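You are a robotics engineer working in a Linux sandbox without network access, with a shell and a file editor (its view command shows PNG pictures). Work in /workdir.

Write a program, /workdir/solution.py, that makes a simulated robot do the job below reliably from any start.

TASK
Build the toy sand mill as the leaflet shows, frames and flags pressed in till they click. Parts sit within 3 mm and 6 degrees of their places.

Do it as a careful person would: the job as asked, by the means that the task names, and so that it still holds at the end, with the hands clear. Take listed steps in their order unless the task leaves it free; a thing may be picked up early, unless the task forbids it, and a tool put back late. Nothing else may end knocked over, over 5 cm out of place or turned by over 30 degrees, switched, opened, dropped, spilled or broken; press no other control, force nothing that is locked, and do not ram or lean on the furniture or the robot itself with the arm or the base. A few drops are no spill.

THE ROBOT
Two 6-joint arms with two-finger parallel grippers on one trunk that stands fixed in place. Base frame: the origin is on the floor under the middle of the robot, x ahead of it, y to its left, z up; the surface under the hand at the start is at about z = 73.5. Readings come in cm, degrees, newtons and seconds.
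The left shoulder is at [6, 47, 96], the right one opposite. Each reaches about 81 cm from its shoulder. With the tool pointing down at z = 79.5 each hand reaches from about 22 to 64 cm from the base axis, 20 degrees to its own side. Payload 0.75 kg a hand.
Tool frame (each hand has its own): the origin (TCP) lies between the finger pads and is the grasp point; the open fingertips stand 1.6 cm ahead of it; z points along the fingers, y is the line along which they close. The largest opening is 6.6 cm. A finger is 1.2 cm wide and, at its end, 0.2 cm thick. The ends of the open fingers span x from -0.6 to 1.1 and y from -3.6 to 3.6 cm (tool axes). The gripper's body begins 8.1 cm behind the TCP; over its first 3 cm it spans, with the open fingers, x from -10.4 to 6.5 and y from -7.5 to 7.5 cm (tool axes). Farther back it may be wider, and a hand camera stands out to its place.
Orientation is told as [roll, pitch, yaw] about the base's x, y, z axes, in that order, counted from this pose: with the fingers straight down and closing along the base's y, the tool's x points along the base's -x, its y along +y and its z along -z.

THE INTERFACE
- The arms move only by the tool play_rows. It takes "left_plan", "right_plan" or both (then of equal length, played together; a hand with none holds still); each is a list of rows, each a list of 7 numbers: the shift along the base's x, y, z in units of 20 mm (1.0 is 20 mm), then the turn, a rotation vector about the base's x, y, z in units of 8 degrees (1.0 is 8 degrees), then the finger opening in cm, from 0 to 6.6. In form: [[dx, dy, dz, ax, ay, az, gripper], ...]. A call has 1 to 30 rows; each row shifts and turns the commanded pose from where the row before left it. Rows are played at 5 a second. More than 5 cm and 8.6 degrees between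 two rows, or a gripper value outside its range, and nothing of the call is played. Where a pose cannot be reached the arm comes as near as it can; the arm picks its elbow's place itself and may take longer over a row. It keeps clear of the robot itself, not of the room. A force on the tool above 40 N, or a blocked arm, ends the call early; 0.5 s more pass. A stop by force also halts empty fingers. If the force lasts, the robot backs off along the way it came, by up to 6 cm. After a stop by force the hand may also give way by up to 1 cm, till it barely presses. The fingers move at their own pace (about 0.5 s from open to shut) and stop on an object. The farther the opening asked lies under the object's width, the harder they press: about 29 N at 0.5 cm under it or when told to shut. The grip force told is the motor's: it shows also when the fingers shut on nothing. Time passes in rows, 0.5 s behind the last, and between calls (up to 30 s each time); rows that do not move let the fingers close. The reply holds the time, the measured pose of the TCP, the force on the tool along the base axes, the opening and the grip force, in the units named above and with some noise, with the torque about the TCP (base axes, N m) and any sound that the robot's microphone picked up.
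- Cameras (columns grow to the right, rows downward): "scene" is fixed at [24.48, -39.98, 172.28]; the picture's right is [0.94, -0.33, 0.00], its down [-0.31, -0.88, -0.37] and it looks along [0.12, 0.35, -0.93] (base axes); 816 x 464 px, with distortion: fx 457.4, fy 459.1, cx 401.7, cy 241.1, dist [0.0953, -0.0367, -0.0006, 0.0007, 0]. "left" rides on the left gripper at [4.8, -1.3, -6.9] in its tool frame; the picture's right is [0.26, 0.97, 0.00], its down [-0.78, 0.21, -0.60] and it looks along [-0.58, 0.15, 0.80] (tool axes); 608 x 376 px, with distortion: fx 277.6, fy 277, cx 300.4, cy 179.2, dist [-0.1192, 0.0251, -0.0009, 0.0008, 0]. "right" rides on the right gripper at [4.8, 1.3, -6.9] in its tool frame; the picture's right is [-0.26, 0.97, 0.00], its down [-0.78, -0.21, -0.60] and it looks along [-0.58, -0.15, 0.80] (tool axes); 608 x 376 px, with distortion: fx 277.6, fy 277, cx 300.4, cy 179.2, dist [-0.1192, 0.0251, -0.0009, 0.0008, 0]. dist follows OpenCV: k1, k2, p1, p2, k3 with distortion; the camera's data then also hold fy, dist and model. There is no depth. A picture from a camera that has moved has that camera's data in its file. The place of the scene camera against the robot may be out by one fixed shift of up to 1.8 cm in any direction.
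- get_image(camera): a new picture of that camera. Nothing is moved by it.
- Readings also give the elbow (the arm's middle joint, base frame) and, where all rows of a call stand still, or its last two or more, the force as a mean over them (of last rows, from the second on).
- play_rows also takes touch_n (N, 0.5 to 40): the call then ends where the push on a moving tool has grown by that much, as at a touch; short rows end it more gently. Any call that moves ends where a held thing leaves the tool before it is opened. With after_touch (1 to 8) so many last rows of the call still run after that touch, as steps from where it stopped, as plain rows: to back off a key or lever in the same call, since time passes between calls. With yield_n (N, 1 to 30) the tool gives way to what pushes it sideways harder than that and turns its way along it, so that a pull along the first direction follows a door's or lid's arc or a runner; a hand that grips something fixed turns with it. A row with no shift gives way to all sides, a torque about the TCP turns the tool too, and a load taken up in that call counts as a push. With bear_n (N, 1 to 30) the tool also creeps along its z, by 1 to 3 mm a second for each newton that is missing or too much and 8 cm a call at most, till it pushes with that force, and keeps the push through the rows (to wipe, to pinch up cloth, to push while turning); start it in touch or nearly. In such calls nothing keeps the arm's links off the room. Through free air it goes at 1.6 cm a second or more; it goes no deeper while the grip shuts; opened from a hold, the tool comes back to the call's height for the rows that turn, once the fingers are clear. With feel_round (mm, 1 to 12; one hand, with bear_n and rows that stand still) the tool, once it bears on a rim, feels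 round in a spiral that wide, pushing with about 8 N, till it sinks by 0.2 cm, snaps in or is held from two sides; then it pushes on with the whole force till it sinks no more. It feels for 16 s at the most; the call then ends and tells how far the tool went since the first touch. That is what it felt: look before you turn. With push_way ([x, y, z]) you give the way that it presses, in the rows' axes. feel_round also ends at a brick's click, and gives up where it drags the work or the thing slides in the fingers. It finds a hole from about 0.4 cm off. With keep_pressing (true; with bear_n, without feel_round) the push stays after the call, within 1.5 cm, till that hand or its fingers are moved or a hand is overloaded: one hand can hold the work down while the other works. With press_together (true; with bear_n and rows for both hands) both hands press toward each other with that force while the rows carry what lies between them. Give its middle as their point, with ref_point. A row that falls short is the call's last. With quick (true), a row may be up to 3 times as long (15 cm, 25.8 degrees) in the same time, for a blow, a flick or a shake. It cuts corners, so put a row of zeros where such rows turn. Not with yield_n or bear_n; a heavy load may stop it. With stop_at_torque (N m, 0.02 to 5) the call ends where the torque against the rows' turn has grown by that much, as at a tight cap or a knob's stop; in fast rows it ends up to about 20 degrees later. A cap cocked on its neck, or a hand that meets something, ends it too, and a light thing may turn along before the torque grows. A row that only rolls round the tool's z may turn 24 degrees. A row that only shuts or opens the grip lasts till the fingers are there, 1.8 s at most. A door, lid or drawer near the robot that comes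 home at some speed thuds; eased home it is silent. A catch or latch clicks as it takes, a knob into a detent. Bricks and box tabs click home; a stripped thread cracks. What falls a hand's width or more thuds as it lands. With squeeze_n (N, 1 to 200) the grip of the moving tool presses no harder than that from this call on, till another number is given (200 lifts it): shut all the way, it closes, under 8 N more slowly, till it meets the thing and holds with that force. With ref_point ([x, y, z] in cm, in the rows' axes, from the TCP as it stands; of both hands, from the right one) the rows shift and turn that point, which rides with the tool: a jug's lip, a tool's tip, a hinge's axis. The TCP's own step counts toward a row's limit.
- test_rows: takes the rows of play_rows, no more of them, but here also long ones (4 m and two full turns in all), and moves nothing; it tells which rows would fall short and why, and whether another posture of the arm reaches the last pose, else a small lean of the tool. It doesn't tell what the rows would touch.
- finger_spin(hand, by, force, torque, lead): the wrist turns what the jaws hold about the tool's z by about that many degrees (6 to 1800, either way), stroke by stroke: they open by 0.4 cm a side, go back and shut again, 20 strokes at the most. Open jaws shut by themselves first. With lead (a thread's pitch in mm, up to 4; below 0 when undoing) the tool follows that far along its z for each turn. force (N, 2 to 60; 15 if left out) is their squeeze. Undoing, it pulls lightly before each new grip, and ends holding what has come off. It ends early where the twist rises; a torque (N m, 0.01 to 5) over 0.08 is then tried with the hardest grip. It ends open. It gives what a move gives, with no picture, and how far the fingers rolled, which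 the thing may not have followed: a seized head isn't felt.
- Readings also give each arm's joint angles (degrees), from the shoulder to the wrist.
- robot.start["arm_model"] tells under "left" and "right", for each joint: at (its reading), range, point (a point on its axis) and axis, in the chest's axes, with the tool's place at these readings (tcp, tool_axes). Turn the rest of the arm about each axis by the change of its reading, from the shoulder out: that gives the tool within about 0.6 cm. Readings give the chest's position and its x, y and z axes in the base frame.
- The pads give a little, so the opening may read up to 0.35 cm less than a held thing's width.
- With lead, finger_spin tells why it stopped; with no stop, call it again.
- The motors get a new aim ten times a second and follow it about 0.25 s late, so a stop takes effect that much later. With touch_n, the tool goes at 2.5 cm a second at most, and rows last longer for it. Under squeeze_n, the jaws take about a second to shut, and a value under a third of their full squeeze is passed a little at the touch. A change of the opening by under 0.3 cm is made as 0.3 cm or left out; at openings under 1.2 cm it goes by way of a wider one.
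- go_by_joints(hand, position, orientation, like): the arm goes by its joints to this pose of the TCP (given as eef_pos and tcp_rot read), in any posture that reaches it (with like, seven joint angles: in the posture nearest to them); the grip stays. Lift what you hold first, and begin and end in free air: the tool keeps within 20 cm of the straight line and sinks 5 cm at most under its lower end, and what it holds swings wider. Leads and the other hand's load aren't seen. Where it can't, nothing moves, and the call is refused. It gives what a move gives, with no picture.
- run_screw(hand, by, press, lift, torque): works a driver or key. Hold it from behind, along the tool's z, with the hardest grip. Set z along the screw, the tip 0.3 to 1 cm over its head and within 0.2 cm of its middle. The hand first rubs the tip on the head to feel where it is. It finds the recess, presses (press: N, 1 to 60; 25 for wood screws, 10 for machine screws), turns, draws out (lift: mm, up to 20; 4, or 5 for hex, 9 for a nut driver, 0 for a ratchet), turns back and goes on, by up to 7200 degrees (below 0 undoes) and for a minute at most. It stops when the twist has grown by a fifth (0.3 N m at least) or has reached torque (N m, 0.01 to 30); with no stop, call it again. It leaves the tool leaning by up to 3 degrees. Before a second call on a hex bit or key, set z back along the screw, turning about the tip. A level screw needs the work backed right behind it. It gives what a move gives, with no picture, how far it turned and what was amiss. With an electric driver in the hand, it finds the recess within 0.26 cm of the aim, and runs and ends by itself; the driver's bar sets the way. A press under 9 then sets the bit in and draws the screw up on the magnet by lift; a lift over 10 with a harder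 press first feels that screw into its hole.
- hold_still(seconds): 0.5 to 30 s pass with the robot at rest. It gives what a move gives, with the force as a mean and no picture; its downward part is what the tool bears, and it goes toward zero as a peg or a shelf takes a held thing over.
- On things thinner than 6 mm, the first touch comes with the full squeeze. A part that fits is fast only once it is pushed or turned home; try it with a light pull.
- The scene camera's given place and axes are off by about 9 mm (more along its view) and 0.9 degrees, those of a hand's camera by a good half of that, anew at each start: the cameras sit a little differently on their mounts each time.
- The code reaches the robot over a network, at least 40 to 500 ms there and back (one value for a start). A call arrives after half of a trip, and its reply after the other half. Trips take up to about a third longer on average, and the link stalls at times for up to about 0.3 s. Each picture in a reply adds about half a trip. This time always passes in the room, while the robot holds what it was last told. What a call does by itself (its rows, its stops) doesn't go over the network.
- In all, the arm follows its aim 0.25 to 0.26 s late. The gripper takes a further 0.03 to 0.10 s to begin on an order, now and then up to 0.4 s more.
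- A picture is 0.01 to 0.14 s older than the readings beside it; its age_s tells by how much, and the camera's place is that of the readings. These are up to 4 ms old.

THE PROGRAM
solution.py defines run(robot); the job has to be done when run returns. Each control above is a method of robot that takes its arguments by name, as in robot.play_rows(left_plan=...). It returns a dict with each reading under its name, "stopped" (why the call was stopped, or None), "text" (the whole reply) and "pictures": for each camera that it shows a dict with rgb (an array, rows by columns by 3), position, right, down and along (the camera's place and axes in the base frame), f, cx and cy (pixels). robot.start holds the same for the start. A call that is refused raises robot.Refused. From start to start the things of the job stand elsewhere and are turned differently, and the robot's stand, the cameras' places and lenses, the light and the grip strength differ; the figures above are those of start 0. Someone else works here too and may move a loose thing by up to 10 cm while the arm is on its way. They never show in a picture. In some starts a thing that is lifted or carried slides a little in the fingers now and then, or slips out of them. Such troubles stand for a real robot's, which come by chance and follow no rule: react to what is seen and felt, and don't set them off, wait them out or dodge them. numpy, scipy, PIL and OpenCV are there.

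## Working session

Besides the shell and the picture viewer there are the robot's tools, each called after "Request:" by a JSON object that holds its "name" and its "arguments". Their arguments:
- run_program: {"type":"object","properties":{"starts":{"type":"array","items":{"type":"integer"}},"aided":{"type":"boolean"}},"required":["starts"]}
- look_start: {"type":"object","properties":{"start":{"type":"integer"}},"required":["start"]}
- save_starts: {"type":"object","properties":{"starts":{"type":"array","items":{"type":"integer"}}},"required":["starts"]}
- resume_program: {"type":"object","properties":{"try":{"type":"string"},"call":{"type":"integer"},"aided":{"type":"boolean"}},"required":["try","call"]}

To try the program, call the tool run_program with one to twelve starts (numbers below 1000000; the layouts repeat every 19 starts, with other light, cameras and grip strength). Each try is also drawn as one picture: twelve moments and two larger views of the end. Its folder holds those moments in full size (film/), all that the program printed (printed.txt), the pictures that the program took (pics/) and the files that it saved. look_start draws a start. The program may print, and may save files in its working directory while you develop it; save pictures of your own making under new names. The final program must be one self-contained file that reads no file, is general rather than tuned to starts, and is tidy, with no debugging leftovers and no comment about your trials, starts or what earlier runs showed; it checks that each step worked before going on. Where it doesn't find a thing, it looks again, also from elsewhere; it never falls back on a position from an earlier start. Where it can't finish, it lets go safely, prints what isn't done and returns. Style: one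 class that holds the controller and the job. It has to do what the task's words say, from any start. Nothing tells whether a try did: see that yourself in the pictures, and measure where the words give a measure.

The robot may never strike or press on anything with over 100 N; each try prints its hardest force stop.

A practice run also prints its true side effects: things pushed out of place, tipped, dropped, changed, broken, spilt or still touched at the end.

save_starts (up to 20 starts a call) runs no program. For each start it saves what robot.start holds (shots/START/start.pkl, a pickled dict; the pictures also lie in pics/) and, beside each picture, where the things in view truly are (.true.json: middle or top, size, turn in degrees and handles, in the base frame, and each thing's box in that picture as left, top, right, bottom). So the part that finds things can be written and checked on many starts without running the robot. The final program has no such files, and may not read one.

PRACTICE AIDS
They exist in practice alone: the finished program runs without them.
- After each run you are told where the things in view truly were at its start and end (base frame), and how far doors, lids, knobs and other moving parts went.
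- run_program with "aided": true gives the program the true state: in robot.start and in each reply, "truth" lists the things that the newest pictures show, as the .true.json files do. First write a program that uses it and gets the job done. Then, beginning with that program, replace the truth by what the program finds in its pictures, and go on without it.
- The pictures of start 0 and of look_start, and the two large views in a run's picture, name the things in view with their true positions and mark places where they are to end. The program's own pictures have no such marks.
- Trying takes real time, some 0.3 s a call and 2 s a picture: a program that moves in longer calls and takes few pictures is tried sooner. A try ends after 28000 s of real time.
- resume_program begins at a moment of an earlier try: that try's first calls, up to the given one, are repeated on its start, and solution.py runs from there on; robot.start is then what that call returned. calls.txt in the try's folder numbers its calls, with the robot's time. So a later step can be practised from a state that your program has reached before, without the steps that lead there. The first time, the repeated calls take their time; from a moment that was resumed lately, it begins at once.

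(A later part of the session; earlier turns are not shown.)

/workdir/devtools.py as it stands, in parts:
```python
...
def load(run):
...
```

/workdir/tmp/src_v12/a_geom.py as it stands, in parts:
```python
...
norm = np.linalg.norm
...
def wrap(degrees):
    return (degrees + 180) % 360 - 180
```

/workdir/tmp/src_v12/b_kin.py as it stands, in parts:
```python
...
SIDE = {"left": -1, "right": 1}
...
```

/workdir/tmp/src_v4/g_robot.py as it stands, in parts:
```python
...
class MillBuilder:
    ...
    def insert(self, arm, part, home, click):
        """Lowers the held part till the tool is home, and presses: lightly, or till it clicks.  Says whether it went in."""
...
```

Request:
{"name": "run_program", "arguments": {"starts": [226,227,228,229,230,231,232,233,234,235,236,237]}}

```text
start 226: the program ran to its end; ended at 1227 s after 858 calls; force stops 0; side effects: none; picture: runs/036_start226/film.png
truly, at the start (base frame, cm): blue mill basin middle [53.3, 4.5, 74.3], turned 23.0 degrees; pink catch cup middle [34.0, 28.2, 75.3], turned 170.0 degrees; large yellow wheel middle [34.6, -17.7, 78.1], turned -90.0 degrees; green mill deck middle [33.3, 39.0, 75.0], turned -131.0 degrees; small purple wheel middle [44.1, -17.7, 77.4], turned -90.0 degrees; white mill deck middle [43.0, 33.0, 75.0], turned -90.0 degrees; red mill funnel middle [35.4, -33.2, 76.9], turned -139.0 degrees; yellow mill sieve middle [45.0, -29.5, 75.7], turned -90.0 degrees; tall red frame middle [53.0, 37.2, 79.6], turned -90.0 degrees; tall red frame middle [53.0, 25.6, 79.6], turned -90.0 degrees; short orange frame middle [53.0, 31.4, 78.5], turned -90.0 degrees; short orange frame middle [53.0, 19.8, 78.5], turned -90.0 degrees; green flag middle [61.8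, -22.4, 73.9], turned -145.0 degrees; green flag middle [55.2, -35.2, 74.3], turned -55.0 degrees; frame board middle [44.0, 28.5, 74.5], turned -90.0 degrees; wheel board middle [44.0, -22.5, 76.0], turned -90.0 degrees
truly, at the end (base frame, cm): blue mill basin middle [35.0, 1.7, 74.3], turned -48.0 degrees; pink catch cup middle [34.9, 1.6, 74.8], turned 123.0 degrees; large yellow wheel middle [35.0, 1.7, 79.3], turned -49.0 degrees; green mill deck middle [35.0, 1.7, 83.7], turned 132.0 degrees; small purple wheel middle [35.0, 1.8, 87.2], turned -48.0 degrees; white mill deck middle [35.0, 1.7, 90.7], turned -48.0 degrees; red mill funnel middle [35.0, 1.6, 92.8], turned -96.0 degrees; yellow mill sieve middle [34.9, 1.6, 96.0], turned -64.0 degrees; tall red frame middle [37.8, -1.4, 79.1], turned -48.0 degrees; tall red frame middle [32.2, 4.8, 79.1], turned -48.0 degrees; short orange frame middle [37.8, -1.4, 87.2], turned -49.0 degrees; short orange frame middle [32.2, 4.9, 87.2], turned -48.0 degrees; green flag middle [32.9, 4.1, 94.7], turned -49.0 degrees; green flag middle [38.5, -2.1, 94.7], turned -48.0 degrees; frame board middle [44.0, 28.5, 74.5], turned -90.0 degrees; wheel board middle [43.8, -22.7, 76.0], turned -90.0 degrees
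Trying again: the flag was not caught by the fingers.
Trying again: the flag was not caught by the fingers.
Trying again: the flag does not go in.

start 227: the program ran to its end; ended at 1168 s after 818 calls; force stops 0; side effects: none; picture: runs/036_start227/film.png
truly, at the start (base frame, cm): blue mill basin middle [49.3, 0.4, 74.3], turned -100.0 degrees; pink catch cup middle [34.6, 15.6, 75.3], turned 154.0 degrees; large yellow wheel middle [30.1, -22.6, 78.1], turned -89.0 degrees; green mill deck middle [27.4, 29.4, 75.0], turned -89.0 degrees; small purple wheel middle [39.6, -22.5, 77.4], turned -89.0 degrees; white mill deck middle [35.2, 39.7, 74.7], turned -86.0 degrees; red mill funnel middle [32.5, -43.7, 76.0], turned 177.0 degrees; yellow mill sieve middle [45.8, -40.6, 75.4], turned -48.0 degrees; tall red frame middle [46.3, 34.0, 79.6], turned -89.0 degrees; tall red frame middle [46.5, 22.4, 79.6], turned -89.0 degrees; short orange frame middle [46.4, 28.2, 78.5], turned -89.0 degrees; short orange frame middle [46.6, 16.6, 78.5], turned -89.0 degrees; green flag middle [56.5, -36.6, 73.9], turned -166.0 degrees; green flag middle [45.8, -32.4, 74.8], turned 172.0 degrees; frame board middle [37.5, 25.1, 74.5], turned -89.0 degrees; wheel board middle [39.6, -27.3, 76.0], turned -89.0 degrees
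truly, at the end (base frame, cm): blue mill basin middle [34.5, -4.7, 74.3], turned -44.0 degrees; pink catch cup middle [34.5, -4.7, 74.8], turned 117.0 degrees; large yellow wheel middle [34.5, -4.7, 79.3], turned -45.0 degrees; green mill deck middle [34.5, -4.7, 83.7], turned -44.0 degrees; small purple wheel middle [34.5, -4.6, 87.2], turned -45.0 degrees; white mill deck middle [34.6, -4.7, 90.7], turned 136.0 degrees; red mill funnel middle [34.6, -4.7, 92.8], turned -85.0 degrees; yellow mill sieve middle [34.6, -4.6, 96.0], turned 177.0 degrees; tall red frame middle [37.5, -7.6, 79.1], turned -44.0 degrees; tall red frame middle [31.4, -1.8, 79.1], turned -44.0 degrees; short orange frame middle [31.5, -1.7, 87.2], turned -44.0 degrees; short orange frame middle [37.5, -7.6, 87.2], turned -44.0 degrees; green flag middle [32.3, -2.4, 94.7], turned -44.0 degrees; green flag middle [38.3, -8.3, 94.7], turned -45.0 degrees; wheel board middle [39.6, -27.3, 76.0], turned -89.0 degrees; frame board middle [37.5, 25.1, 74.5], turned -89.0 degrees
Trying again: the purple wheel cannot be held straight.

start 228: the program ran to its end; ended at 1166 s after 641 calls; force stops 0; side effects: none; picture: runs/036_start228/film.png
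truly, at the start (base frame, cm): blue mill basin middle [46.7, -7.2, 74.3], turned -16.0 degrees; pink catch cup middle [42.4, 12.7, 75.3], turned -171.0 degrees; large yellow wheel middle [34.6, -27.7, 78.1], turned -90.0 degrees; green mill deck middle [31.9, 24.0, 75.0], turned 103.0 degrees; small purple wheel middle [44.1, -27.7, 77.4], turned -90.0 degrees; white mill deck middle [44.1, 29.7, 75.0], turned -95.0 degrees; red mill funnel middle [35.5, -39.5, 77.2], turned -90.0 degrees; yellow mill sieve middle [48.2, -40.4, 75.7], turned 5.0 degrees; tall red frame middle [53.0, 27.2, 79.6], turned -90.0 degrees; tall red frame middle [53.0, 15.6, 79.6], turned -90.0 degrees; short orange frame middle [53.0, 21.4, 78.5], turned -90.0 degrees; short orange frame middle [53.0, 9.8, 78.5], turned -90.0 degrees; green flag middle [58.4, -36.1, 74.5], turned 7.0 degrees; green flag middle [42.8, -44.5, 74.4], turned 34.0 degrees; wheel board middle [44.0, -32.5, 76.0], turned -90.0 degrees; frame board middle [44.0, 18.5, 74.5], turned -90.0 degrees
truly, at the end (base frame, cm): blue mill basin middle [35.0, -5.0, 74.3], turned -46.0 degrees; pink catch cup middle [35.1, -5.0, 74.8], turned 151.0 degrees; large yellow wheel middle [35.1, -5.0, 79.3], turned -46.0 degrees; green mill deck middle [35.0, -5.0, 83.7], turned 134.0 degrees; small purple wheel middle [35.0, -5.0, 87.2], turned -46.0 degrees; white mill deck middle [35.1, -5.0, 90.7], turned -46.0 degrees; red mill funnel middle [35.1, -5.0, 92.8], turned 3.0 degrees; yellow mill sieve middle [35.1, -5.1, 96.0], turned 90.0 degrees; tall red frame middle [37.9, -8.0, 79.1], turned -46.0 degrees; tall red frame middle [32.1, -2.0, 79.1], turned -46.0 degrees; short orange frame middle [37.9, -8.0, 87.2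], turned -46.0 degrees; short orange frame middle [32.1, -2.0, 87.2], turned -46.0 degrees; green flag middle [32.8, -2.7, 94.7], turned -47.0 degrees; green flag middle [38.7, -8.7, 94.7], turned -46.0 degrees; wheel board middle [44.0, -32.5, 76.0], turned -90.0 degrees; frame board middle [44.0, 18.5, 74.5], turned -90.0 degrees

start 229: the program ran to its end; ended at 928 s after 685 calls; force stops 0; side effects: none; picture: runs/036_start229/film.png
truly, at the start (base frame, cm): blue mill basin middle [49.7, -7.0, 74.3], turned -28.0 degrees; pink catch cup middle [45.9, 7.3, 75.3], turned 28.0 degrees; large yellow wheel middle [40.3, -26.7, 78.1], turned -93.0 degrees; green mill deck middle [38.9, 18.4, 75.0], turned 139.0 degrees; small purple wheel middle [49.8, -27.2, 77.4], turned -93.0 degrees; white mill deck middle [50.5, 26.0, 75.0], turned -99.0 degrees; red mill funnel middle [40.6, -38.5, 77.2], turned -93.0 degrees; yellow mill sieve middle [59.1, -43.2, 75.7], turned 49.0 degrees; tall red frame middle [58.0, 27.2, 79.6], turned -90.0 degrees; tall red frame middle [58.0, 15.6, 79.6], turned -90.0 degrees; short orange frame middle [58.0, 21.4, 78.5], turned -90.0 degrees; short orange frame middle [58.0, 9.8, 78.5], turned -90.0 degrees; green flag middle [64.2, -31.4, 74.8], turned -176.0 degrees; green flag middle [48.1, -50.0, 73.9], turned -139.0 degrees; wheel board middle [49.5, -32.0, 76.0], turned -93.0 degrees; frame board middle [49.0, 18.5, 74.5], turned -90.0 degrees
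truly, at the end (base frame, cm): blue mill basin middle [37.0, -4.5, 74.3], turned -45.0 degrees; pink catch cup middle [37.2, -4.5, 74.8], turned 41.0 degrees; large yellow wheel middle [37.1, -4.6, 79.3], turned -45.0 degrees; green mill deck middle [37.0, -4.5, 83.7], turned 134.0 degrees; small purple wheel middle [37.0, -4.5, 87.2], turned -46.0 degrees; white mill deck middle [37.0, -4.4, 90.7], turned -45.0 degrees; red mill funnel middle [37.0, -4.4, 92.8], turned -3.0 degrees; yellow mill sieve middle [37.0, -4.5, 96.0], turned -131.0 degrees; tall red frame middle [40.0, -7.5, 79.1], turned -46.0 degrees; tall red frame middle [34.1, -1.5, 79.1], turned -46.0 degrees; short orange frame middle [34.1, -1.4, 87.2], turned -46.0 degrees; short orange frame middle [39.9, -7.5, 87.2], turned -46.0 degrees; green flag middle [34.7, -2.1, 94.7], turned -46.0 degrees; green flag middle [40.6, -8.1, 94.7], turned -46.0 degrees; wheel board middle [49.7, -31.9, 76.0], turned -93.0 degrees; frame board middle [49.1, 18.5, 74.5], turned -90.0 degrees

start 230: the program ran to its end; ended at 1049 s after 691 calls; force stops 0; side effects: none; picture: runs/036_start230/film.png
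truly, at the start (base frame, cm): blue mill basin middle [44.5, -6.4, 74.3], turned 162.0 degrees; pink catch cup middle [33.0, 9.0, 75.3], turned 155.0 degrees; large yellow wheel middle [33.0, -30.3, 78.1], turned -84.0 degrees; green mill deck middle [31.7, 23.7, 75.0], turned -93.0 degrees; small purple wheel middle [42.5, -29.4, 77.4], turned -84.0 degrees; white mill deck middle [40.7, 23.2, 75.0], turned -93.0 degrees; red mill funnel middle [53.6, -46.7, 76.0], turned -107.0 degrees; yellow mill sieve middle [41.0, -47.9, 75.3], turned -84.0 degrees; tall red frame middle [50.9, 26.8, 79.6], turned -93.0 degrees; tall red frame middle [50.2, 15.2, 79.6], turned -93.0 degrees; short orange frame middle [50.5, 21.0, 78.5], turned -93.0 degrees; short orange frame middle [49.9, 9.4, 78.5], turned -93.0 degrees; green flag middle [55.8, -22.4, 74.3], turned 36.0 degrees; green flag middle [49.8, -35.4, 74.8], turned -172.0 degrees; frame board middle [41.4, 18.7, 74.5], turned -93.0 degrees; wheel board middle [42.9, -34.2, 76.0], turned -84.0 degrees
truly, at the end (base frame, cm): blue mill basin middle [35.3, -4.2, 74.3], turned -45.0 degrees; pink catch cup middle [35.3, -4.2, 74.8], turned -157.0 degrees; large yellow wheel middle [35.2, -4.2, 79.3], turned -45.0 degrees; green mill deck middle [35.3, -4.1, 83.7], turned -45.0 degrees; small purple wheel middle [35.2, -4.2, 87.2], turned -45.0 degrees; white mill deck middle [35.3, -4.1, 90.7], turned -45.0 degrees; red mill funnel middle [35.3, -4.1, 92.8], turned 63.0 degrees; yellow mill sieve middle [35.2, -4.1, 96.0], turned -13.0 degrees; tall red frame middle [38.3, -7.2, 79.1], turned -45.0 degrees; tall red frame middle [32.3, -1.3, 79.1], turned -45.0 degrees; short orange frame middle [38.2, -7.1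, 87.2], turned -45.0 degrees; short orange frame middle [32.3, -1.2, 87.2], turned -45.0 degrees; green flag middle [33.0, -1.8, 94.7], turned -45.0 degrees; green flag middle [38.9, -7.7, 94.7], turned -47.0 degrees; wheel board middle [43.6, -34.2, 76.0], turned -84.0 degrees; frame board middle [41.4, 18.7, 74.5], turned -93.0 degrees
Trying again: the flag was not caught by the fingers.

start 231: the program ran to its end; ended at 1005 s after 692 calls; force stops 0; side effects: none; picture: runs/036_start231/film.png
truly, at the start (base frame, cm): blue mill basin middle [47.7, 3.9, 74.3], turned 29.0 degrees; pink catch cup middle [31.2, 21.0, 75.3], turned -144.0 degrees; large yellow wheel middle [34.6, -17.7, 78.1], turned -90.0 degrees; green mill deck middle [33.4, 32.3, 75.0], turned -48.0 degrees; small purple wheel middle [44.1, -17.7, 77.4], turned -90.0 degrees; white mill deck middle [43.0, 33.0, 75.0], turned -90.0 degrees; red mill funnel middle [47.6, -38.1, 76.0], turned 115.0 degrees; yellow mill sieve middle [38.3, -34.6, 75.6], turned 122.0 degrees; tall red frame middle [53.0, 37.2, 79.6], turned -90.0 degrees; tall red frame middle [53.0, 25.6, 79.6], turned -90.0 degrees; short orange frame middle [53.0, 31.4, 78.5], turned -90.0 degrees; short orange frame middle [53.0, 19.8, 78.5], turned -90.0 degrees; green flag middle [54.8, -13.4, 74.7], turned -178.0 degrees; green flag middle [53.2, -29.9, 74.8], turned 108.0 degrees; frame board middle [44.0, 28.5, 74.5], turned -90.0 degrees; wheel board middle [44.0, -22.5, 76.0], turned -90.0 degrees
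truly, at the end (base frame, cm): blue mill basin middle [35.2, 0.9, 74.3], turned -45.0 degrees; pink catch cup middle [35.2, 0.8, 74.8], turned -143.0 degrees; large yellow wheel middle [35.2, 0.9, 79.3], turned -46.0 degrees; green mill deck middle [35.2, 0.8, 83.7], turned -45.0 degrees; small purple wheel middle [35.1, 0.9, 87.2], turned -46.0 degrees; white mill deck middle [35.1, 0.7, 90.7], turned -46.0 degrees; red mill funnel middle [35.1, 0.7, 92.8], turned 119.0 degrees; yellow mill sieve middle [35.1, 0.7, 96.0], turned -48.0 degrees; tall red frame middle [38.2, -2.1, 79.1], turned -45.0 degrees; tall red frame middle [32.3, 3.9, 79.1], turned -45.0 degrees; short orange frame middle [38.2, -2.2, 87.2], turned -46.0 degrees; short orange frame middle [32.3, 3.8, 87.2], turned -46.0 degrees; green flag middle [32.9, 3.0, 94.7], turned -47.0 degrees; green flag middle [38.8, -3.0, 94.7], turned -46.0 degrees; frame board middle [44.0, 28.5, 74.5], turned -90.0 degrees; wheel board middle [43.9, -22.6, 76.0], turned -90.0 degrees
Trying again: the left arm stopped short: stopped in row 1 (left hand): the held thing left the tool; the commanded pose is now the measured one.

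start 232: the program ran to its end; ended at 1007 s after 619 calls; force stops 0; side effects: none; picture: runs/036_start232/film.png
truly, at the start (base frame, cm): blue mill basin middle [52.5, -5.8, 74.3], turned 63.0 degrees; pink catch cup middle [45.1, 10.6, 75.3], turned 170.0 degrees; large yellow wheel middle [35.9, -28.8, 78.1], turned -91.0 degrees; green mill deck middle [35.7, 25.3, 75.0], turned 94.0 degrees; small purple wheel middle [45.4, -29.0, 77.4], turned -91.0 degrees; white mill deck middle [46.9, 34.1, 74.6], turned -26.0 degrees; red mill funnel middle [36.6, -40.6, 77.2], turned -91.0 degrees; yellow mill sieve middle [47.9, -42.2, 75.7], turned 148.0 degrees; tall red frame middle [53.0, 27.2, 79.6], turned -90.0 degrees; tall red frame middle [53.0, 15.6, 79.6], turned -90.0 degrees; short orange frame middle [53.0, 21.4, 78.5], turned -90.0 degrees; short orange frame middle [53.0, 9.8, 78.5], turned -90.0 degrees; green flag middle [62.8, -35.4, 73.9], turned 174.0 degrees; green flag middle [55.1, -39.2, 78.9], turned -91.0 degrees; wheel board middle [45.2, -33.8, 76.0], turned -91.0 degrees; frame board middle [44.0, 18.5, 74.5], turned -90.0 degrees
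truly, at the end (base frame, cm): blue mill basin middle [34.2, -4.4, 74.3], turned -45.0 degrees; pink catch cup middle [34.3, -4.4, 74.8], turned 154.0 degrees; large yellow wheel middle [34.2, -4.4, 79.3], turned -45.0 degrees; green mill deck middle [34.2, -4.3, 83.7], turned 135.0 degrees; small purple wheel middle [34.2, -4.3, 87.2], turned -45.0 degrees; white mill deck middle [34.3, -4.3, 90.7], turned -45.0 degrees; red mill funnel middle [34.3, -4.4, 92.8], turned -7.0 degrees; yellow mill sieve middle [34.3, -4.4, 96.0], turned -106.0 degrees; tall red frame middle [37.2, -7.4, 79.1], turned -45.0 degrees; tall red frame middle [31.3, -1.4, 79.1], turned -45.0 degrees; short orange frame middle [31.3, -1.4, 87.2], turned -45.0 degrees; short orange frame middle [37.2, -7.3, 87.2], turned -45.0 degrees; green flag middle [32.0, -2.1, 94.7], turned -46.0 degrees; green flag middle [37.9, -8.0, 94.7], turned -46.0 degrees; wheel board middle [45.2, -33.8, 76.0], turned -91.0 degrees; frame board middle [44.0, 18.5, 74.5], turned -90.0 degrees

start 233: the program ran to its end; ended at 931 s after 652 calls; force stops 0; side effects: none; picture: runs/036_start233/film.png
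truly, at the start (base frame, cm): blue mill basin middle [39.8, -10.7, 74.3], turned -77.0 degrees; pink catch cup middle [36.4, 4.9, 75.3], turned -131.0 degrees; large yellow wheel middle [29.2, -35.7, 78.1], turned -90.0 degrees; green mill deck middle [26.3, 19.1, 75.0], turned -94.0 degrees; small purple wheel middle [38.7, -35.6, 77.4], turned -90.0 degrees; white mill deck middle [35.3, 18.5, 75.0], turned -94.0 degrees; red mill funnel middle [30.3, -47.5, 77.2], turned -90.0 degrees; yellow mill sieve middle [40.2, -53.2, 75.4], turned -133.0 degrees; tall red frame middle [45.6, 21.9, 79.6], turned -94.0 degrees; tall red frame middle [44.7, 10.3, 79.6], turned -94.0 degrees; short orange frame middle [45.1, 16.1, 78.5], turned -94.0 degrees; short orange frame middle [44.3, 4.6, 78.5], turned -94.0 degrees; green flag middle [52.6, -46.0, 74.6], turned 7.0 degrees; green flag middle [49.9, -51.1, 74.6], turned 3.0 degrees; wheel board middle [38.7, -40.4, 76.0], turned -90.0 degrees; frame board middle [35.9, 13.9, 74.5], turned -94.0 degrees
truly, at the end (base frame, cm): blue mill basin middle [35.1, -10.1, 74.3], turned -46.0 degrees; pink catch cup middle [35.2, -10.2, 74.8], turned -101.0 degrees; large yellow wheel middle [35.1, -10.2, 79.3], turned -46.0 degrees; green mill deck middle [35.1, -10.1, 83.7], turned 134.0 degrees; small purple wheel middle [35.3, -10.2, 87.2], turned -46.0 degrees; white mill deck middle [35.1, -10.1, 90.7], turned -46.0 degrees; red mill funnel middle [35.2, -10.2, 92.8], turned 31.0 degrees; yellow mill sieve middle [35.2, -10.2, 96.0], turned 32.0 degrees; tall red frame middle [38.0, -13.1, 79.1], turned -46.0 degrees; tall red frame middle [32.2, -7.0, 79.1], turned -47.0 degrees; short orange frame middle [38.1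, -13.1, 87.2], turned -46.0 degrees; short orange frame middle [32.2, -7.1, 87.2], turned -45.0 degrees; green flag middle [38.7, -13.9, 94.7], turned -46.0 degrees; green flag middle [32.9, -7.8, 94.7], turned -47.0 degrees; wheel board middle [38.1, -40.4, 76.0], turned -90.0 degrees; frame board middle [36.0, 13.9, 74.5], turned -94.0 degrees
Trying again: the cup is no longer where it was.

start 234: the program ran to its end; ended at 1158 s after 808 calls; force stops 0; side effects: none; picture: runs/036_start234/film.png
truly, at the start (base frame, cm): blue mill basin middle [42.0, -1.7, 74.3], turned 65.0 degrees; pink catch cup middle [33.7, 14.3, 75.3], turned 150.0 degrees; large yellow wheel middle [29.6, -22.7, 78.1], turned -90.0 degrees; green mill deck middle [47.5, 40.5, 74.6], turned 88.0 degrees; small purple wheel middle [39.1, -22.7, 77.4], turned -90.0 degrees; white mill deck middle [35.9, 31.6, 75.0], turned -46.0 degrees; red mill funnel middle [31.8, -40.7, 76.0], turned 93.0 degrees; yellow mill sieve middle [42.3, -43.9, 74.8], turned -121.0 degrees; tall red frame middle [48.0, 32.2, 79.6], turned -90.0 degrees; tall red frame middle [48.0, 20.6, 79.6], turned -90.0 degrees; short orange frame middle [48.0, 26.4, 78.5], turned -90.0 degrees; short orange frame middle [48.0, 14.8, 78.5], turned -90.0 degrees; green flag middle [61.7, -30.8, 73.9], turned -88.0 degrees; green flag middle [43.0, -32.2, 74.8], turned -108.0 degrees; wheel board middle [39.0, -27.5, 76.0], turned -90.0 degrees; frame board middle [39.0, 23.5, 74.5], turned -90.0 degrees
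truly, at the end (base frame, cm): blue mill basin middle [35.3, -3.6, 74.3], turned -44.0 degrees; pink catch cup middle [35.3, -3.6, 74.8], turned 107.0 degrees; large yellow wheel middle [35.3, -3.5, 79.3], turned 136.0 degrees; green mill deck middle [35.3, -3.5, 83.7], turned -44.0 degrees; small purple wheel middle [35.3, -3.4, 87.2], turned -44.0 degrees; white mill deck middle [35.3, -3.4, 90.7], turned -44.0 degrees; red mill funnel middle [35.3, -3.4, 92.8], turned -177.0 degrees; yellow mill sieve middle [35.3, -3.4, 96.0], turned -15.0 degrees; tall red frame middle [38.3, -6.5, 79.1], turned -44.0 degrees; tall red frame middle [32.3, -0.7, 79.1], turned -44.0 degrees; short orange frame middle [38.4, -6.4, 87.2], turned -44.0 degrees; short orange frame middle [32.3, -0.6, 87.2], turned -44.0 degrees; green flag middle [39.0, -7.0, 94.7], turned -45.0 degrees; green flag middle [33.0, -1.2, 94.7], turned -45.0 degrees; wheel board middle [39.0, -27.5, 76.0], turned -90.0 degrees; frame board middle [39.0, 23.5, 74.5], turned -90.0 degrees
Trying again: the yellow wheel cannot be held straight.
Trying again: the flag was not caught by the fingers.

start 235: the program ran to its end; ended at 831 s after 612 calls; force stops 0; side effects: none; picture: runs/036_start235/film.png
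truly, at the start (base frame, cm): blue mill basin middle [45.9, -11.5, 74.3], turned 34.0 degrees; pink catch cup middle [39.8, 12.3, 75.3], turned -69.0 degrees; large yellow wheel middle [29.6, -32.7, 78.1], turned -90.0 degrees; green mill deck middle [27.7, 23.7, 75.0], turned 98.0 degrees; small purple wheel middle [39.1, -32.7, 77.4], turned -90.0 degrees; white mill deck middle [41.1, 30.4, 74.1], turned -20.0 degrees; red mill funnel middle [30.3, -48.5, 76.9], turned -26.0 degrees; yellow mill sieve middle [46.4, -50.6, 75.4], turned -17.0 degrees; tall red frame middle [48.0, 22.2, 79.6], turned -90.0 degrees; tall red frame middle [48.0, 10.6, 79.6], turned -90.0 degrees; short orange frame middle [48.0, 16.4, 78.5], turned -90.0 degrees; short orange frame middle [48.0, 4.8, 78.5], turned -90.0 degrees; green flag middle [55.7, -38.8, 73.9], turned 5.0 degrees; green flag middle [42.7, -43.2, 74.8], turned 3.0 degrees; wheel board middle [39.0, -37.5, 76.0], turned -90.0 degrees; frame board middle [39.0, 13.5, 74.5], turned -90.0 degrees
truly, at the end (base frame, cm): blue mill basin middle [34.9, -9.8, 74.3], turned -46.0 degrees; pink catch cup middle [34.9, -9.8, 74.8], turned -121.0 degrees; large yellow wheel middle [34.9, -9.7, 79.3], turned -46.0 degrees; green mill deck middle [34.9, -9.8, 83.7], turned -46.0 degrees; small purple wheel middle [35.0, -9.8, 87.2], turned -46.0 degrees; white mill deck middle [34.8, -9.8, 90.7], turned -46.0 degrees; red mill funnel middle [34.9, -9.8, 92.8], turned 82.0 degrees; yellow mill sieve middle [35.0, -9.7, 96.0], turned 148.0 degrees; tall red frame middle [32.0, -6.8, 79.1], turned -46.0 degrees; tall red frame middle [37.9, -12.8, 79.1], turned -46.0 degrees; short orange frame middle [37.8, -12.8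, 87.2], turned -46.0 degrees; short orange frame middle [32.0, -6.7, 87.2], turned -46.0 degrees; green flag middle [32.6, -7.4, 94.7], turned -47.0 degrees; green flag middle [38.4, -13.5, 94.7], turned -47.0 degrees; wheel board middle [39.0, -37.5, 76.0], turned -90.0 degrees; frame board middle [39.0, 13.5, 74.5], turned -90.0 degrees

start 236: the program ran to its end; ended at 142 s after 69 calls; force stops 0; side effects: none; picture: runs/036_start236/film.png
truly, at the start (base frame, cm): blue mill basin middle [52.0, -0.1, 74.3], turned 91.0 degrees; pink catch cup middle [39.0, 14.7, 75.3], turned 6.0 degrees; large yellow wheel middle [39.6, -22.7, 78.1], turned -90.0 degrees; green mill deck middle [37.9, 39.2, 74.7], turned -95.0 degrees; small purple wheel middle [49.1, -22.7, 77.4], turned -90.0 degrees; white mill deck middle [45.6, 27.5, 75.0], turned -169.0 degrees; red mill funnel middle [40.5, -34.5, 77.2], turned -90.0 degrees; yellow mill sieve middle [54.8, -43.5, 74.8], turned 1.0 degrees; tall red frame middle [57.9, 33.0, 79.6], turned -92.0 degrees; tall red frame middle [57.5, 21.5, 79.6], turned -92.0 degrees; short orange frame middle [57.7, 27.3, 78.5], turned -92.0 degrees; short orange frame middle [57.3, 15.7, 78.5], turned -92.0 degrees; green flag middle [61.9, -18.8, 74.4], turned 75.0 degrees; green flag middle [41.0, -41.7, 73.9], turned -101.0 degrees; wheel board middle [49.0, -27.5, 76.0], turned -90.0 degrees
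truly, at the end (base frame, cm): blue mill basin middle [59.2, -1.0, 74.3], turned 89.0 degrees; pink catch cup middle [39.0, 14.7, 75.3], turned 6.0 degrees; large yellow wheel middle [39.6, -22.7, 78.1], turned -90.0 degrees; green mill deck middle [37.9, 39.2, 74.7], turned -95.0 degrees; small purple wheel middle [49.1, -22.7, 77.4], turned -90.0 degrees; white mill deck middle [45.6, 27.5, 75.0], turned -169.0 degrees; red mill funnel middle [40.5, -34.5, 77.2], turned -90.0 degrees; yellow mill sieve middle [54.8, -43.5, 74.8], turned 1.0 degrees; tall red frame middle [57.9, 33.0, 79.6], turned -92.0 degrees; tall red frame middle [57.5, 21.5, 79.6], turned -92.0 degrees; short orange frame middle [57.7, 27.3, 78.5], turned -92.0 degrees; short orange frame middle [57.3, 15.7, 78.5], turned -92.0 degrees; green flag middle [61.9, -18.8, 74.4], turned 75.0 degrees; green flag middle [41.0, -41.7, 73.9], turned -101.0 degrees; wheel board middle [49.0, -27.5, 76.0], turned -90.0 degrees; frame board middle [48.6, 24.7, 74.5], turned -92.0 degrees
Trying again: the basin is no longer where it was.
Trying again: the basin cannot be taken to its place from where it seems to lie.
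Trying again: the basin cannot be taken to its place from where it seems to lie.
Trying again: the basin cannot be taken to its place from where it seems to lie.
Trying again: the basin cannot be taken to its place from where it seems to lie.
Trying again: the basin cannot be taken to its place from where it seems to lie.
Trying again: the basin cannot be taken to its place from where it seems to lie.
Trying again: the basin cannot be taken to its place from where it seems to lie.
Trying again: the basin cannot be taken to its place from where it seems to lie.
Stopped: the basin did not get to its place.  Not in place: basin, cup, red frame, red frame, yellow wheel, green deck, orange frame, orange frame, purple wheel, white deck, flag, flag, funnel, sieve.

start 237: the program ran to its end; ended at 919 s after 668 calls; force stops 0; side effects: none; picture: runs/036_start237/film.png
truly, at the start (base frame, cm): blue mill basin middle [54.7, -6.8, 74.3], turned 151.0 degrees; pink catch cup middle [31.8, 8.0, 75.3], turned 138.0 degrees; large yellow wheel middle [34.6, -27.7, 78.1], turned -90.0 degrees; green mill deck middle [33.1, 25.5, 75.0], turned 83.0 degrees; small purple wheel middle [44.1, -27.7, 77.4], turned -90.0 degrees; white mill deck middle [47.9, 35.1, 74.6], turned -81.0 degrees; red mill funnel middle [59.4, -37.2, 75.9], turned -149.0 degrees; yellow mill sieve middle [45.0, -45.0, 75.5], turned -74.0 degrees; tall red frame middle [53.0, 27.2, 79.6], turned -90.0 degrees; tall red frame middle [53.0, 15.6, 79.6], turned -90.0 degrees; short orange frame middle [53.0, 21.4, 78.5], turned -90.0 degrees; short orange frame middle [53.0, 9.8, 78.5], turned -90.0 degrees; green flag middle [57.8, -32.3, 74.5], turned 167.0 degrees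; green flag middle [37.6, -48.4, 74.2], turned -112.0 degrees; wheel board middle [44.0, -32.5, 76.0], turned -90.0 degrees; frame board middle [44.0, 18.5, 74.5], turned -90.0 degrees
truly, at the end (base frame, cm): blue mill basin middle [35.0, -5.6, 74.3], turned -45.0 degrees; pink catch cup middle [35.0, -5.6, 74.8], turned 176.0 degrees; large yellow wheel middle [34.9, -5.5, 79.3], turned -45.0 degrees; green mill deck middle [35.0, -5.5, 83.7], turned 135.0 degrees; small purple wheel middle [34.9, -5.4, 87.2], turned -45.0 degrees; white mill deck middle [35.0, -5.6, 90.7], turned 134.0 degrees; red mill funnel middle [34.9, -5.6, 92.8], turned -14.0 degrees; yellow mill sieve middle [34.9, -5.6, 96.0], turned 6.0 degrees; tall red frame middle [38.0, -8.6, 79.1], turned -46.0 degrees; tall red frame middle [32.1, -2.6, 79.1], turned -45.0 degrees; short orange frame middle [38.0, -8.5, 87.2], turned -45.0 degrees; short orange frame middle [32.1, -2.5, 87.2], turned -45.0 degrees; green flag middle [38.6, -9.3, 94.7], turned -45.0 degrees; green flag middle [32.7, -3.3, 94.7], turned -46.0 degrees; wheel board middle [44.0, -32.5, 76.0], turned -90.0 degrees; frame board middle [44.0, 18.5, 74.5], turned -90.0 degrees
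```

```bash
cd /workdir && cat > tmp/mv.py <<'EOF'
import sys; sys.path.insert(0,'tmp')
from vf import *
for d in sorted(glob.glob('runs/0*/rec.pkl')):
    name=d.split('/')[1]
    if int(name[:3]) not in (19,21,22,23,24,25,28,31,32,35): continue
    R=load(d[:-8]); first={}; done=set(); last={}
    for i,(n,kw,o) in enumerate(R):
        for t in o.get('truth') or []:
            k=t['name']; c=np.array(t['centre'])
            if k in done or 'frame' in k or 'flag' in k or 'board' in k or 'leaflet' in k: continue
            if k not in first: first[k]=(c,t['yaw'])
            if norm(c-first[k][0])>1.5:
                done.add(k)
                near=min(norm(np.array(o[h+'_eef_pos'])-c)+10*(o[h+'_grasp_force']<5) for h in SIDE) if 'left_eef_pos' in o else min(norm(np.array(last[h+'_eef_pos'])-c)+10*(last[h+'_grasp_force']<5) for h in SIDE)
                if near>9: print(name,k,first[k][0],'->',c,'d %.1f'%norm(c-first[k][0]),'turn',wrap(t['yaw']-first[k][1]))
        if 'left_eef_pos' in o: last=o
EOF
python tmp/mv.py; cat src/b_kin.py | sed -n 1,200p | grep -vE '^\s*$' | head -130
```

```text
# -------------------------------------------------------------------------------------- arms
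SIDE = {"left": -1, "right": 1}
OTHER = {"left": "right", "right": "left"}
SHOULDER = {hand: np.array([6.0, -47.0 * side, 96.0]) for hand, side in SIDE.items()}
UPPER_ARM, FOREARM, HAND = np.array([5.955, 0.0, 30.0]), 30.0, 19.975
# The joint angles that are planned with, and those that may be asked for at all.
JOINT_LOW, JOINT_HIGH = np.array([[-168.0, -55, 24, -168, 9, -168], [168, 68, 153, 168, 121, 168]])
JOINT_RANGE = np.array([[-174.0, -100, 17, -174, -100, -174], [174, 69.6, 175, 174, 125, 174]])
DOWN = np.diag([-1.0, 1.0, -1.0])
BULK = (0, 0, -HAND), (0, -6.3, -9.3), (0, 6.3, -9.3), (5.4, 0, -7.7), (-9.2, 0, -11.8)     # A hand's outmost points.
def chain(hand, q):
    """Tool pose at these joint angles, with a point on each joint's axis and the axes."""
    point, rotation = SHOULDER[hand], np.eye(3)
    points, axes = [], []
    roll = SIDE[hand] * Z
    links = (0 * Z, UPPER_ARM, FOREARM * Z, 0 * Z, 0 * Z, HAND * Z)
    for value, axis, link in zip(q, (roll, Y, Y, roll, Y, roll), links):
        points.append(point)
        axes.append(rotation @ axis)
        rotation = rotation @ turn(axis * value)
        point = point + rotation @ link
    return pose(point, rotation), np.array(points), np.array(axes)
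def forward(hand, q):
    return chain(hand, q)[0]
def jacobian(hand, q, point):
    """Shift of a point that rides with the tool, and the tool's turn, per degree of each joint."""
    _, points, axes = chain(hand, q)
    return np.vstack([np.radians(np.cross(axes, point - points)).T, axes.T])
def inverse(hand, tool):
    """Joint angles for a tool pose, elbow up and wrist bent down.  If it is too far off, the arm points at it."""
    wrist = tool[:3, 3] - HAND * tool[:3, 2] - SHOULDER[hand]
    upper, crank = norm(UPPER_ARM), angle(UPPER_ARM, Z)
    span = min(max(norm(wrist), 5), upper + FOREARM - 1e-6)
    lift = np.degrees(np.arccos((upper ** 2 + span ** 2 - FOREARM ** 2) / (2 * upper * span)))
    bend = np.degrees(np.arccos((span ** 2 - upper ** 2 - FOREARM ** 2) / (2 * upper * FOREARM)))
    waist, shoulder, elbow = heading(wrist), angle(wrist, Z) - lift - crank, bend + crank
    rest = (turn(Z * waist) @ turn(Y * (shoulder + elbow))).T @ tool[:3, :3]
    side = SIDE[hand]
    return np.array([side * waist, shoulder, elbow, side * heading(rest[:, 2]), angle(rest[:, 2], Z),
                     side * heading([-rest[2, 0], rest[2, 1]])])
def overstretched(q):
    return q[2] < JOINT_RANGE[0, 2]
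def attitude(yaw, tilt=0.0):
    """The tool pointing down, then leaning so that its fingers point to the heading `yaw`."""
    return turn(Z * yaw) @ turn(-Y * tilt) @ DOWN
def off_the_body(tool):
    """How much farther from the robot's own body a hand is than it has to be."""
    x, y, _ = apply(tool, BULK).T
    return min(np.hypot(x, y).min() - 20, x.min() - 14.5)
def posture(hand, tool):
    """Joint angles for a tool pose if the arm can take it with some room to spare, else None."""
    q = inverse(hand, tool)
    return q if (JOINT_LOW < q).all() and (q < JOINT_HIGH).all() and off_the_body(tool) > 0 else None
def strain(q):
    """How awkward a posture is: a stretched or folded elbow, a straight wrist, much roll, a joint near its end."""
    if q is None:
        return np.inf
    near_the_end = max(5 - min((q - JOINT_LOW).min(), (JOINT_HIGH - q).min()), 0)
    return ((max(50 - q[2], 0) / 12) ** 2 + (max(q[2] - 136, 0) / 6) ** 2 + (max(35 - q[4], 0) / 14) ** 2
            + (q[3] / 110) ** 2 + (q[5] / 140) ** 4 + 0.6 * near_the_end)
def raised(hand, tool, height):
    """The tool pose swung up about the shoulder by about that height, which keeps it in reach."""
    wrist = tool[:3, 3] - HAND * tool[:3, 2] - SHOULDER[hand]
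    return moved(tool, turn(unit(np.cross(wrist, Z)) * np.degrees(height / norm(wrist))) @ wrist - wrist)
def lag(q, way):
    """How far the soft joints stay from their command, by weight and by friction, after a move of this way."""
    upper, lower, roll, bend = np.sin(np.radians([q[1] + angle(UPPER_ARM, Z), q[1] + q[2], q[3], q[4]]))
    sag = np.array([0, 0.85 * upper + 0.67 * lower, 0.62 * lower, -0.34 * lower * roll * bend, 0, 0])
    friction = np.array([0.13, 0.14 + 0.46 * (upper + lower), 0.4, 0.17, 0.15, 0.12])
    return sag - friction * np.tanh(way / 0.1)
def joint_path(hand, stops, step):
    """Joint angles through these stops, so close that the tool goes about `step` from one to the next."""
    path = []
    for a, b in zip(stops, stops[1:]):
        poses = [forward(hand, q) for q in np.linspace(a, b, 5)]
        shift, rotation = sum(norm(offset(*pair).reshape(2, 3), axis=1) for pair in zip(poses, poses[1:]))
        path += list(np.linspace(a, b, int(max(shift / step, rotation / 7.5)) + 2)[1:])
    return pathTraceback (most recent call last):
  File "/workdir/tmp/mv.py", line 11, in <module>
    if k not in first: first[k]=(c,t['yaw'])
                                   ~^^^^^^^
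KeyError: 'yaw'
```

```bash
cd /workdir && sed -i "s/if k in done or/if 'yaw' not in t or k in done or/" tmp/mv.py && python tmp/mv.py | head -50
```

```text
019_start11 red mill funnel [ 39.7 -31.4  76.9] -> [ 42.2 -32.7  76.3] d 2.9 turn -6.0
019_start12 cream cloth tub [ 67.5 -57.6  77. ] -> [ 66.  -57.5  77. ] d 1.5 turn 1.0
019_start12 red mill funnel [ 36.8 -43.3  76. ] -> [ 35.3 -39.1  75.7] d 4.5 turn 6.0
019_start25 cream cloth tub [ 67.5 -57.6  77. ] -> [ 63.4 -52.2  77. ] d 6.8 turn 44.0
019_start27 red mill funnel [ 40.5 -34.5  77.2] -> [ 40.6 -31.   77. ] d 3.5 turn 63.0
025_start67 blue mill basin [41.3  5.4 74.3] -> [39.3  5.4 74.3] d 2.0 turn 0.0
025_start67 red mill funnel [ 37.6 -32.5  76.9] -> [ 38.4 -29.9  76.3] d 2.8 turn 14.0
025_start73 yellow mill sieve [ 50.1 -44.   74.8] -> [ 43.9 -44.8  74.9] d 6.3 turn 11.0
028_start119 blue mill basin [ 39.8 -10.7  74.3] -> [ 30.4 -14.   74.3] d 10.0 turn 0.0
028_start124 white mill deck [47.6 45.6 74.1] -> [44.4 47.8 74.1] d 3.9 turn -2.0
028_start127 blue mill basin [51.9  4.2 74.3] -> [58.5  7.  74.3] d 7.2 turn 1.0
031_start210 white mill deck [50.5 26.  75. ] -> [48.7 21.9 75. ] d 4.5 turn 1.0
032_start212 blue mill basin [47.7  3.9 74.3] -> [41.5  4.4 74.3] d 6.2 turn 1.0
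032_start219 green mill deck [31.2 43.1 74.6] -> [31.4 44.7 74.5] d 1.6 turn -4.0
035_start220 green mill deck [33.5 33.6 75. ] -> [33.3 30.1 75. ] d 3.5 turn 0.0
035_start224 blue mill basin [44.9 -0.9 74.3] -> [38.   0.6 74.3] d 7.1 turn 0.0
```

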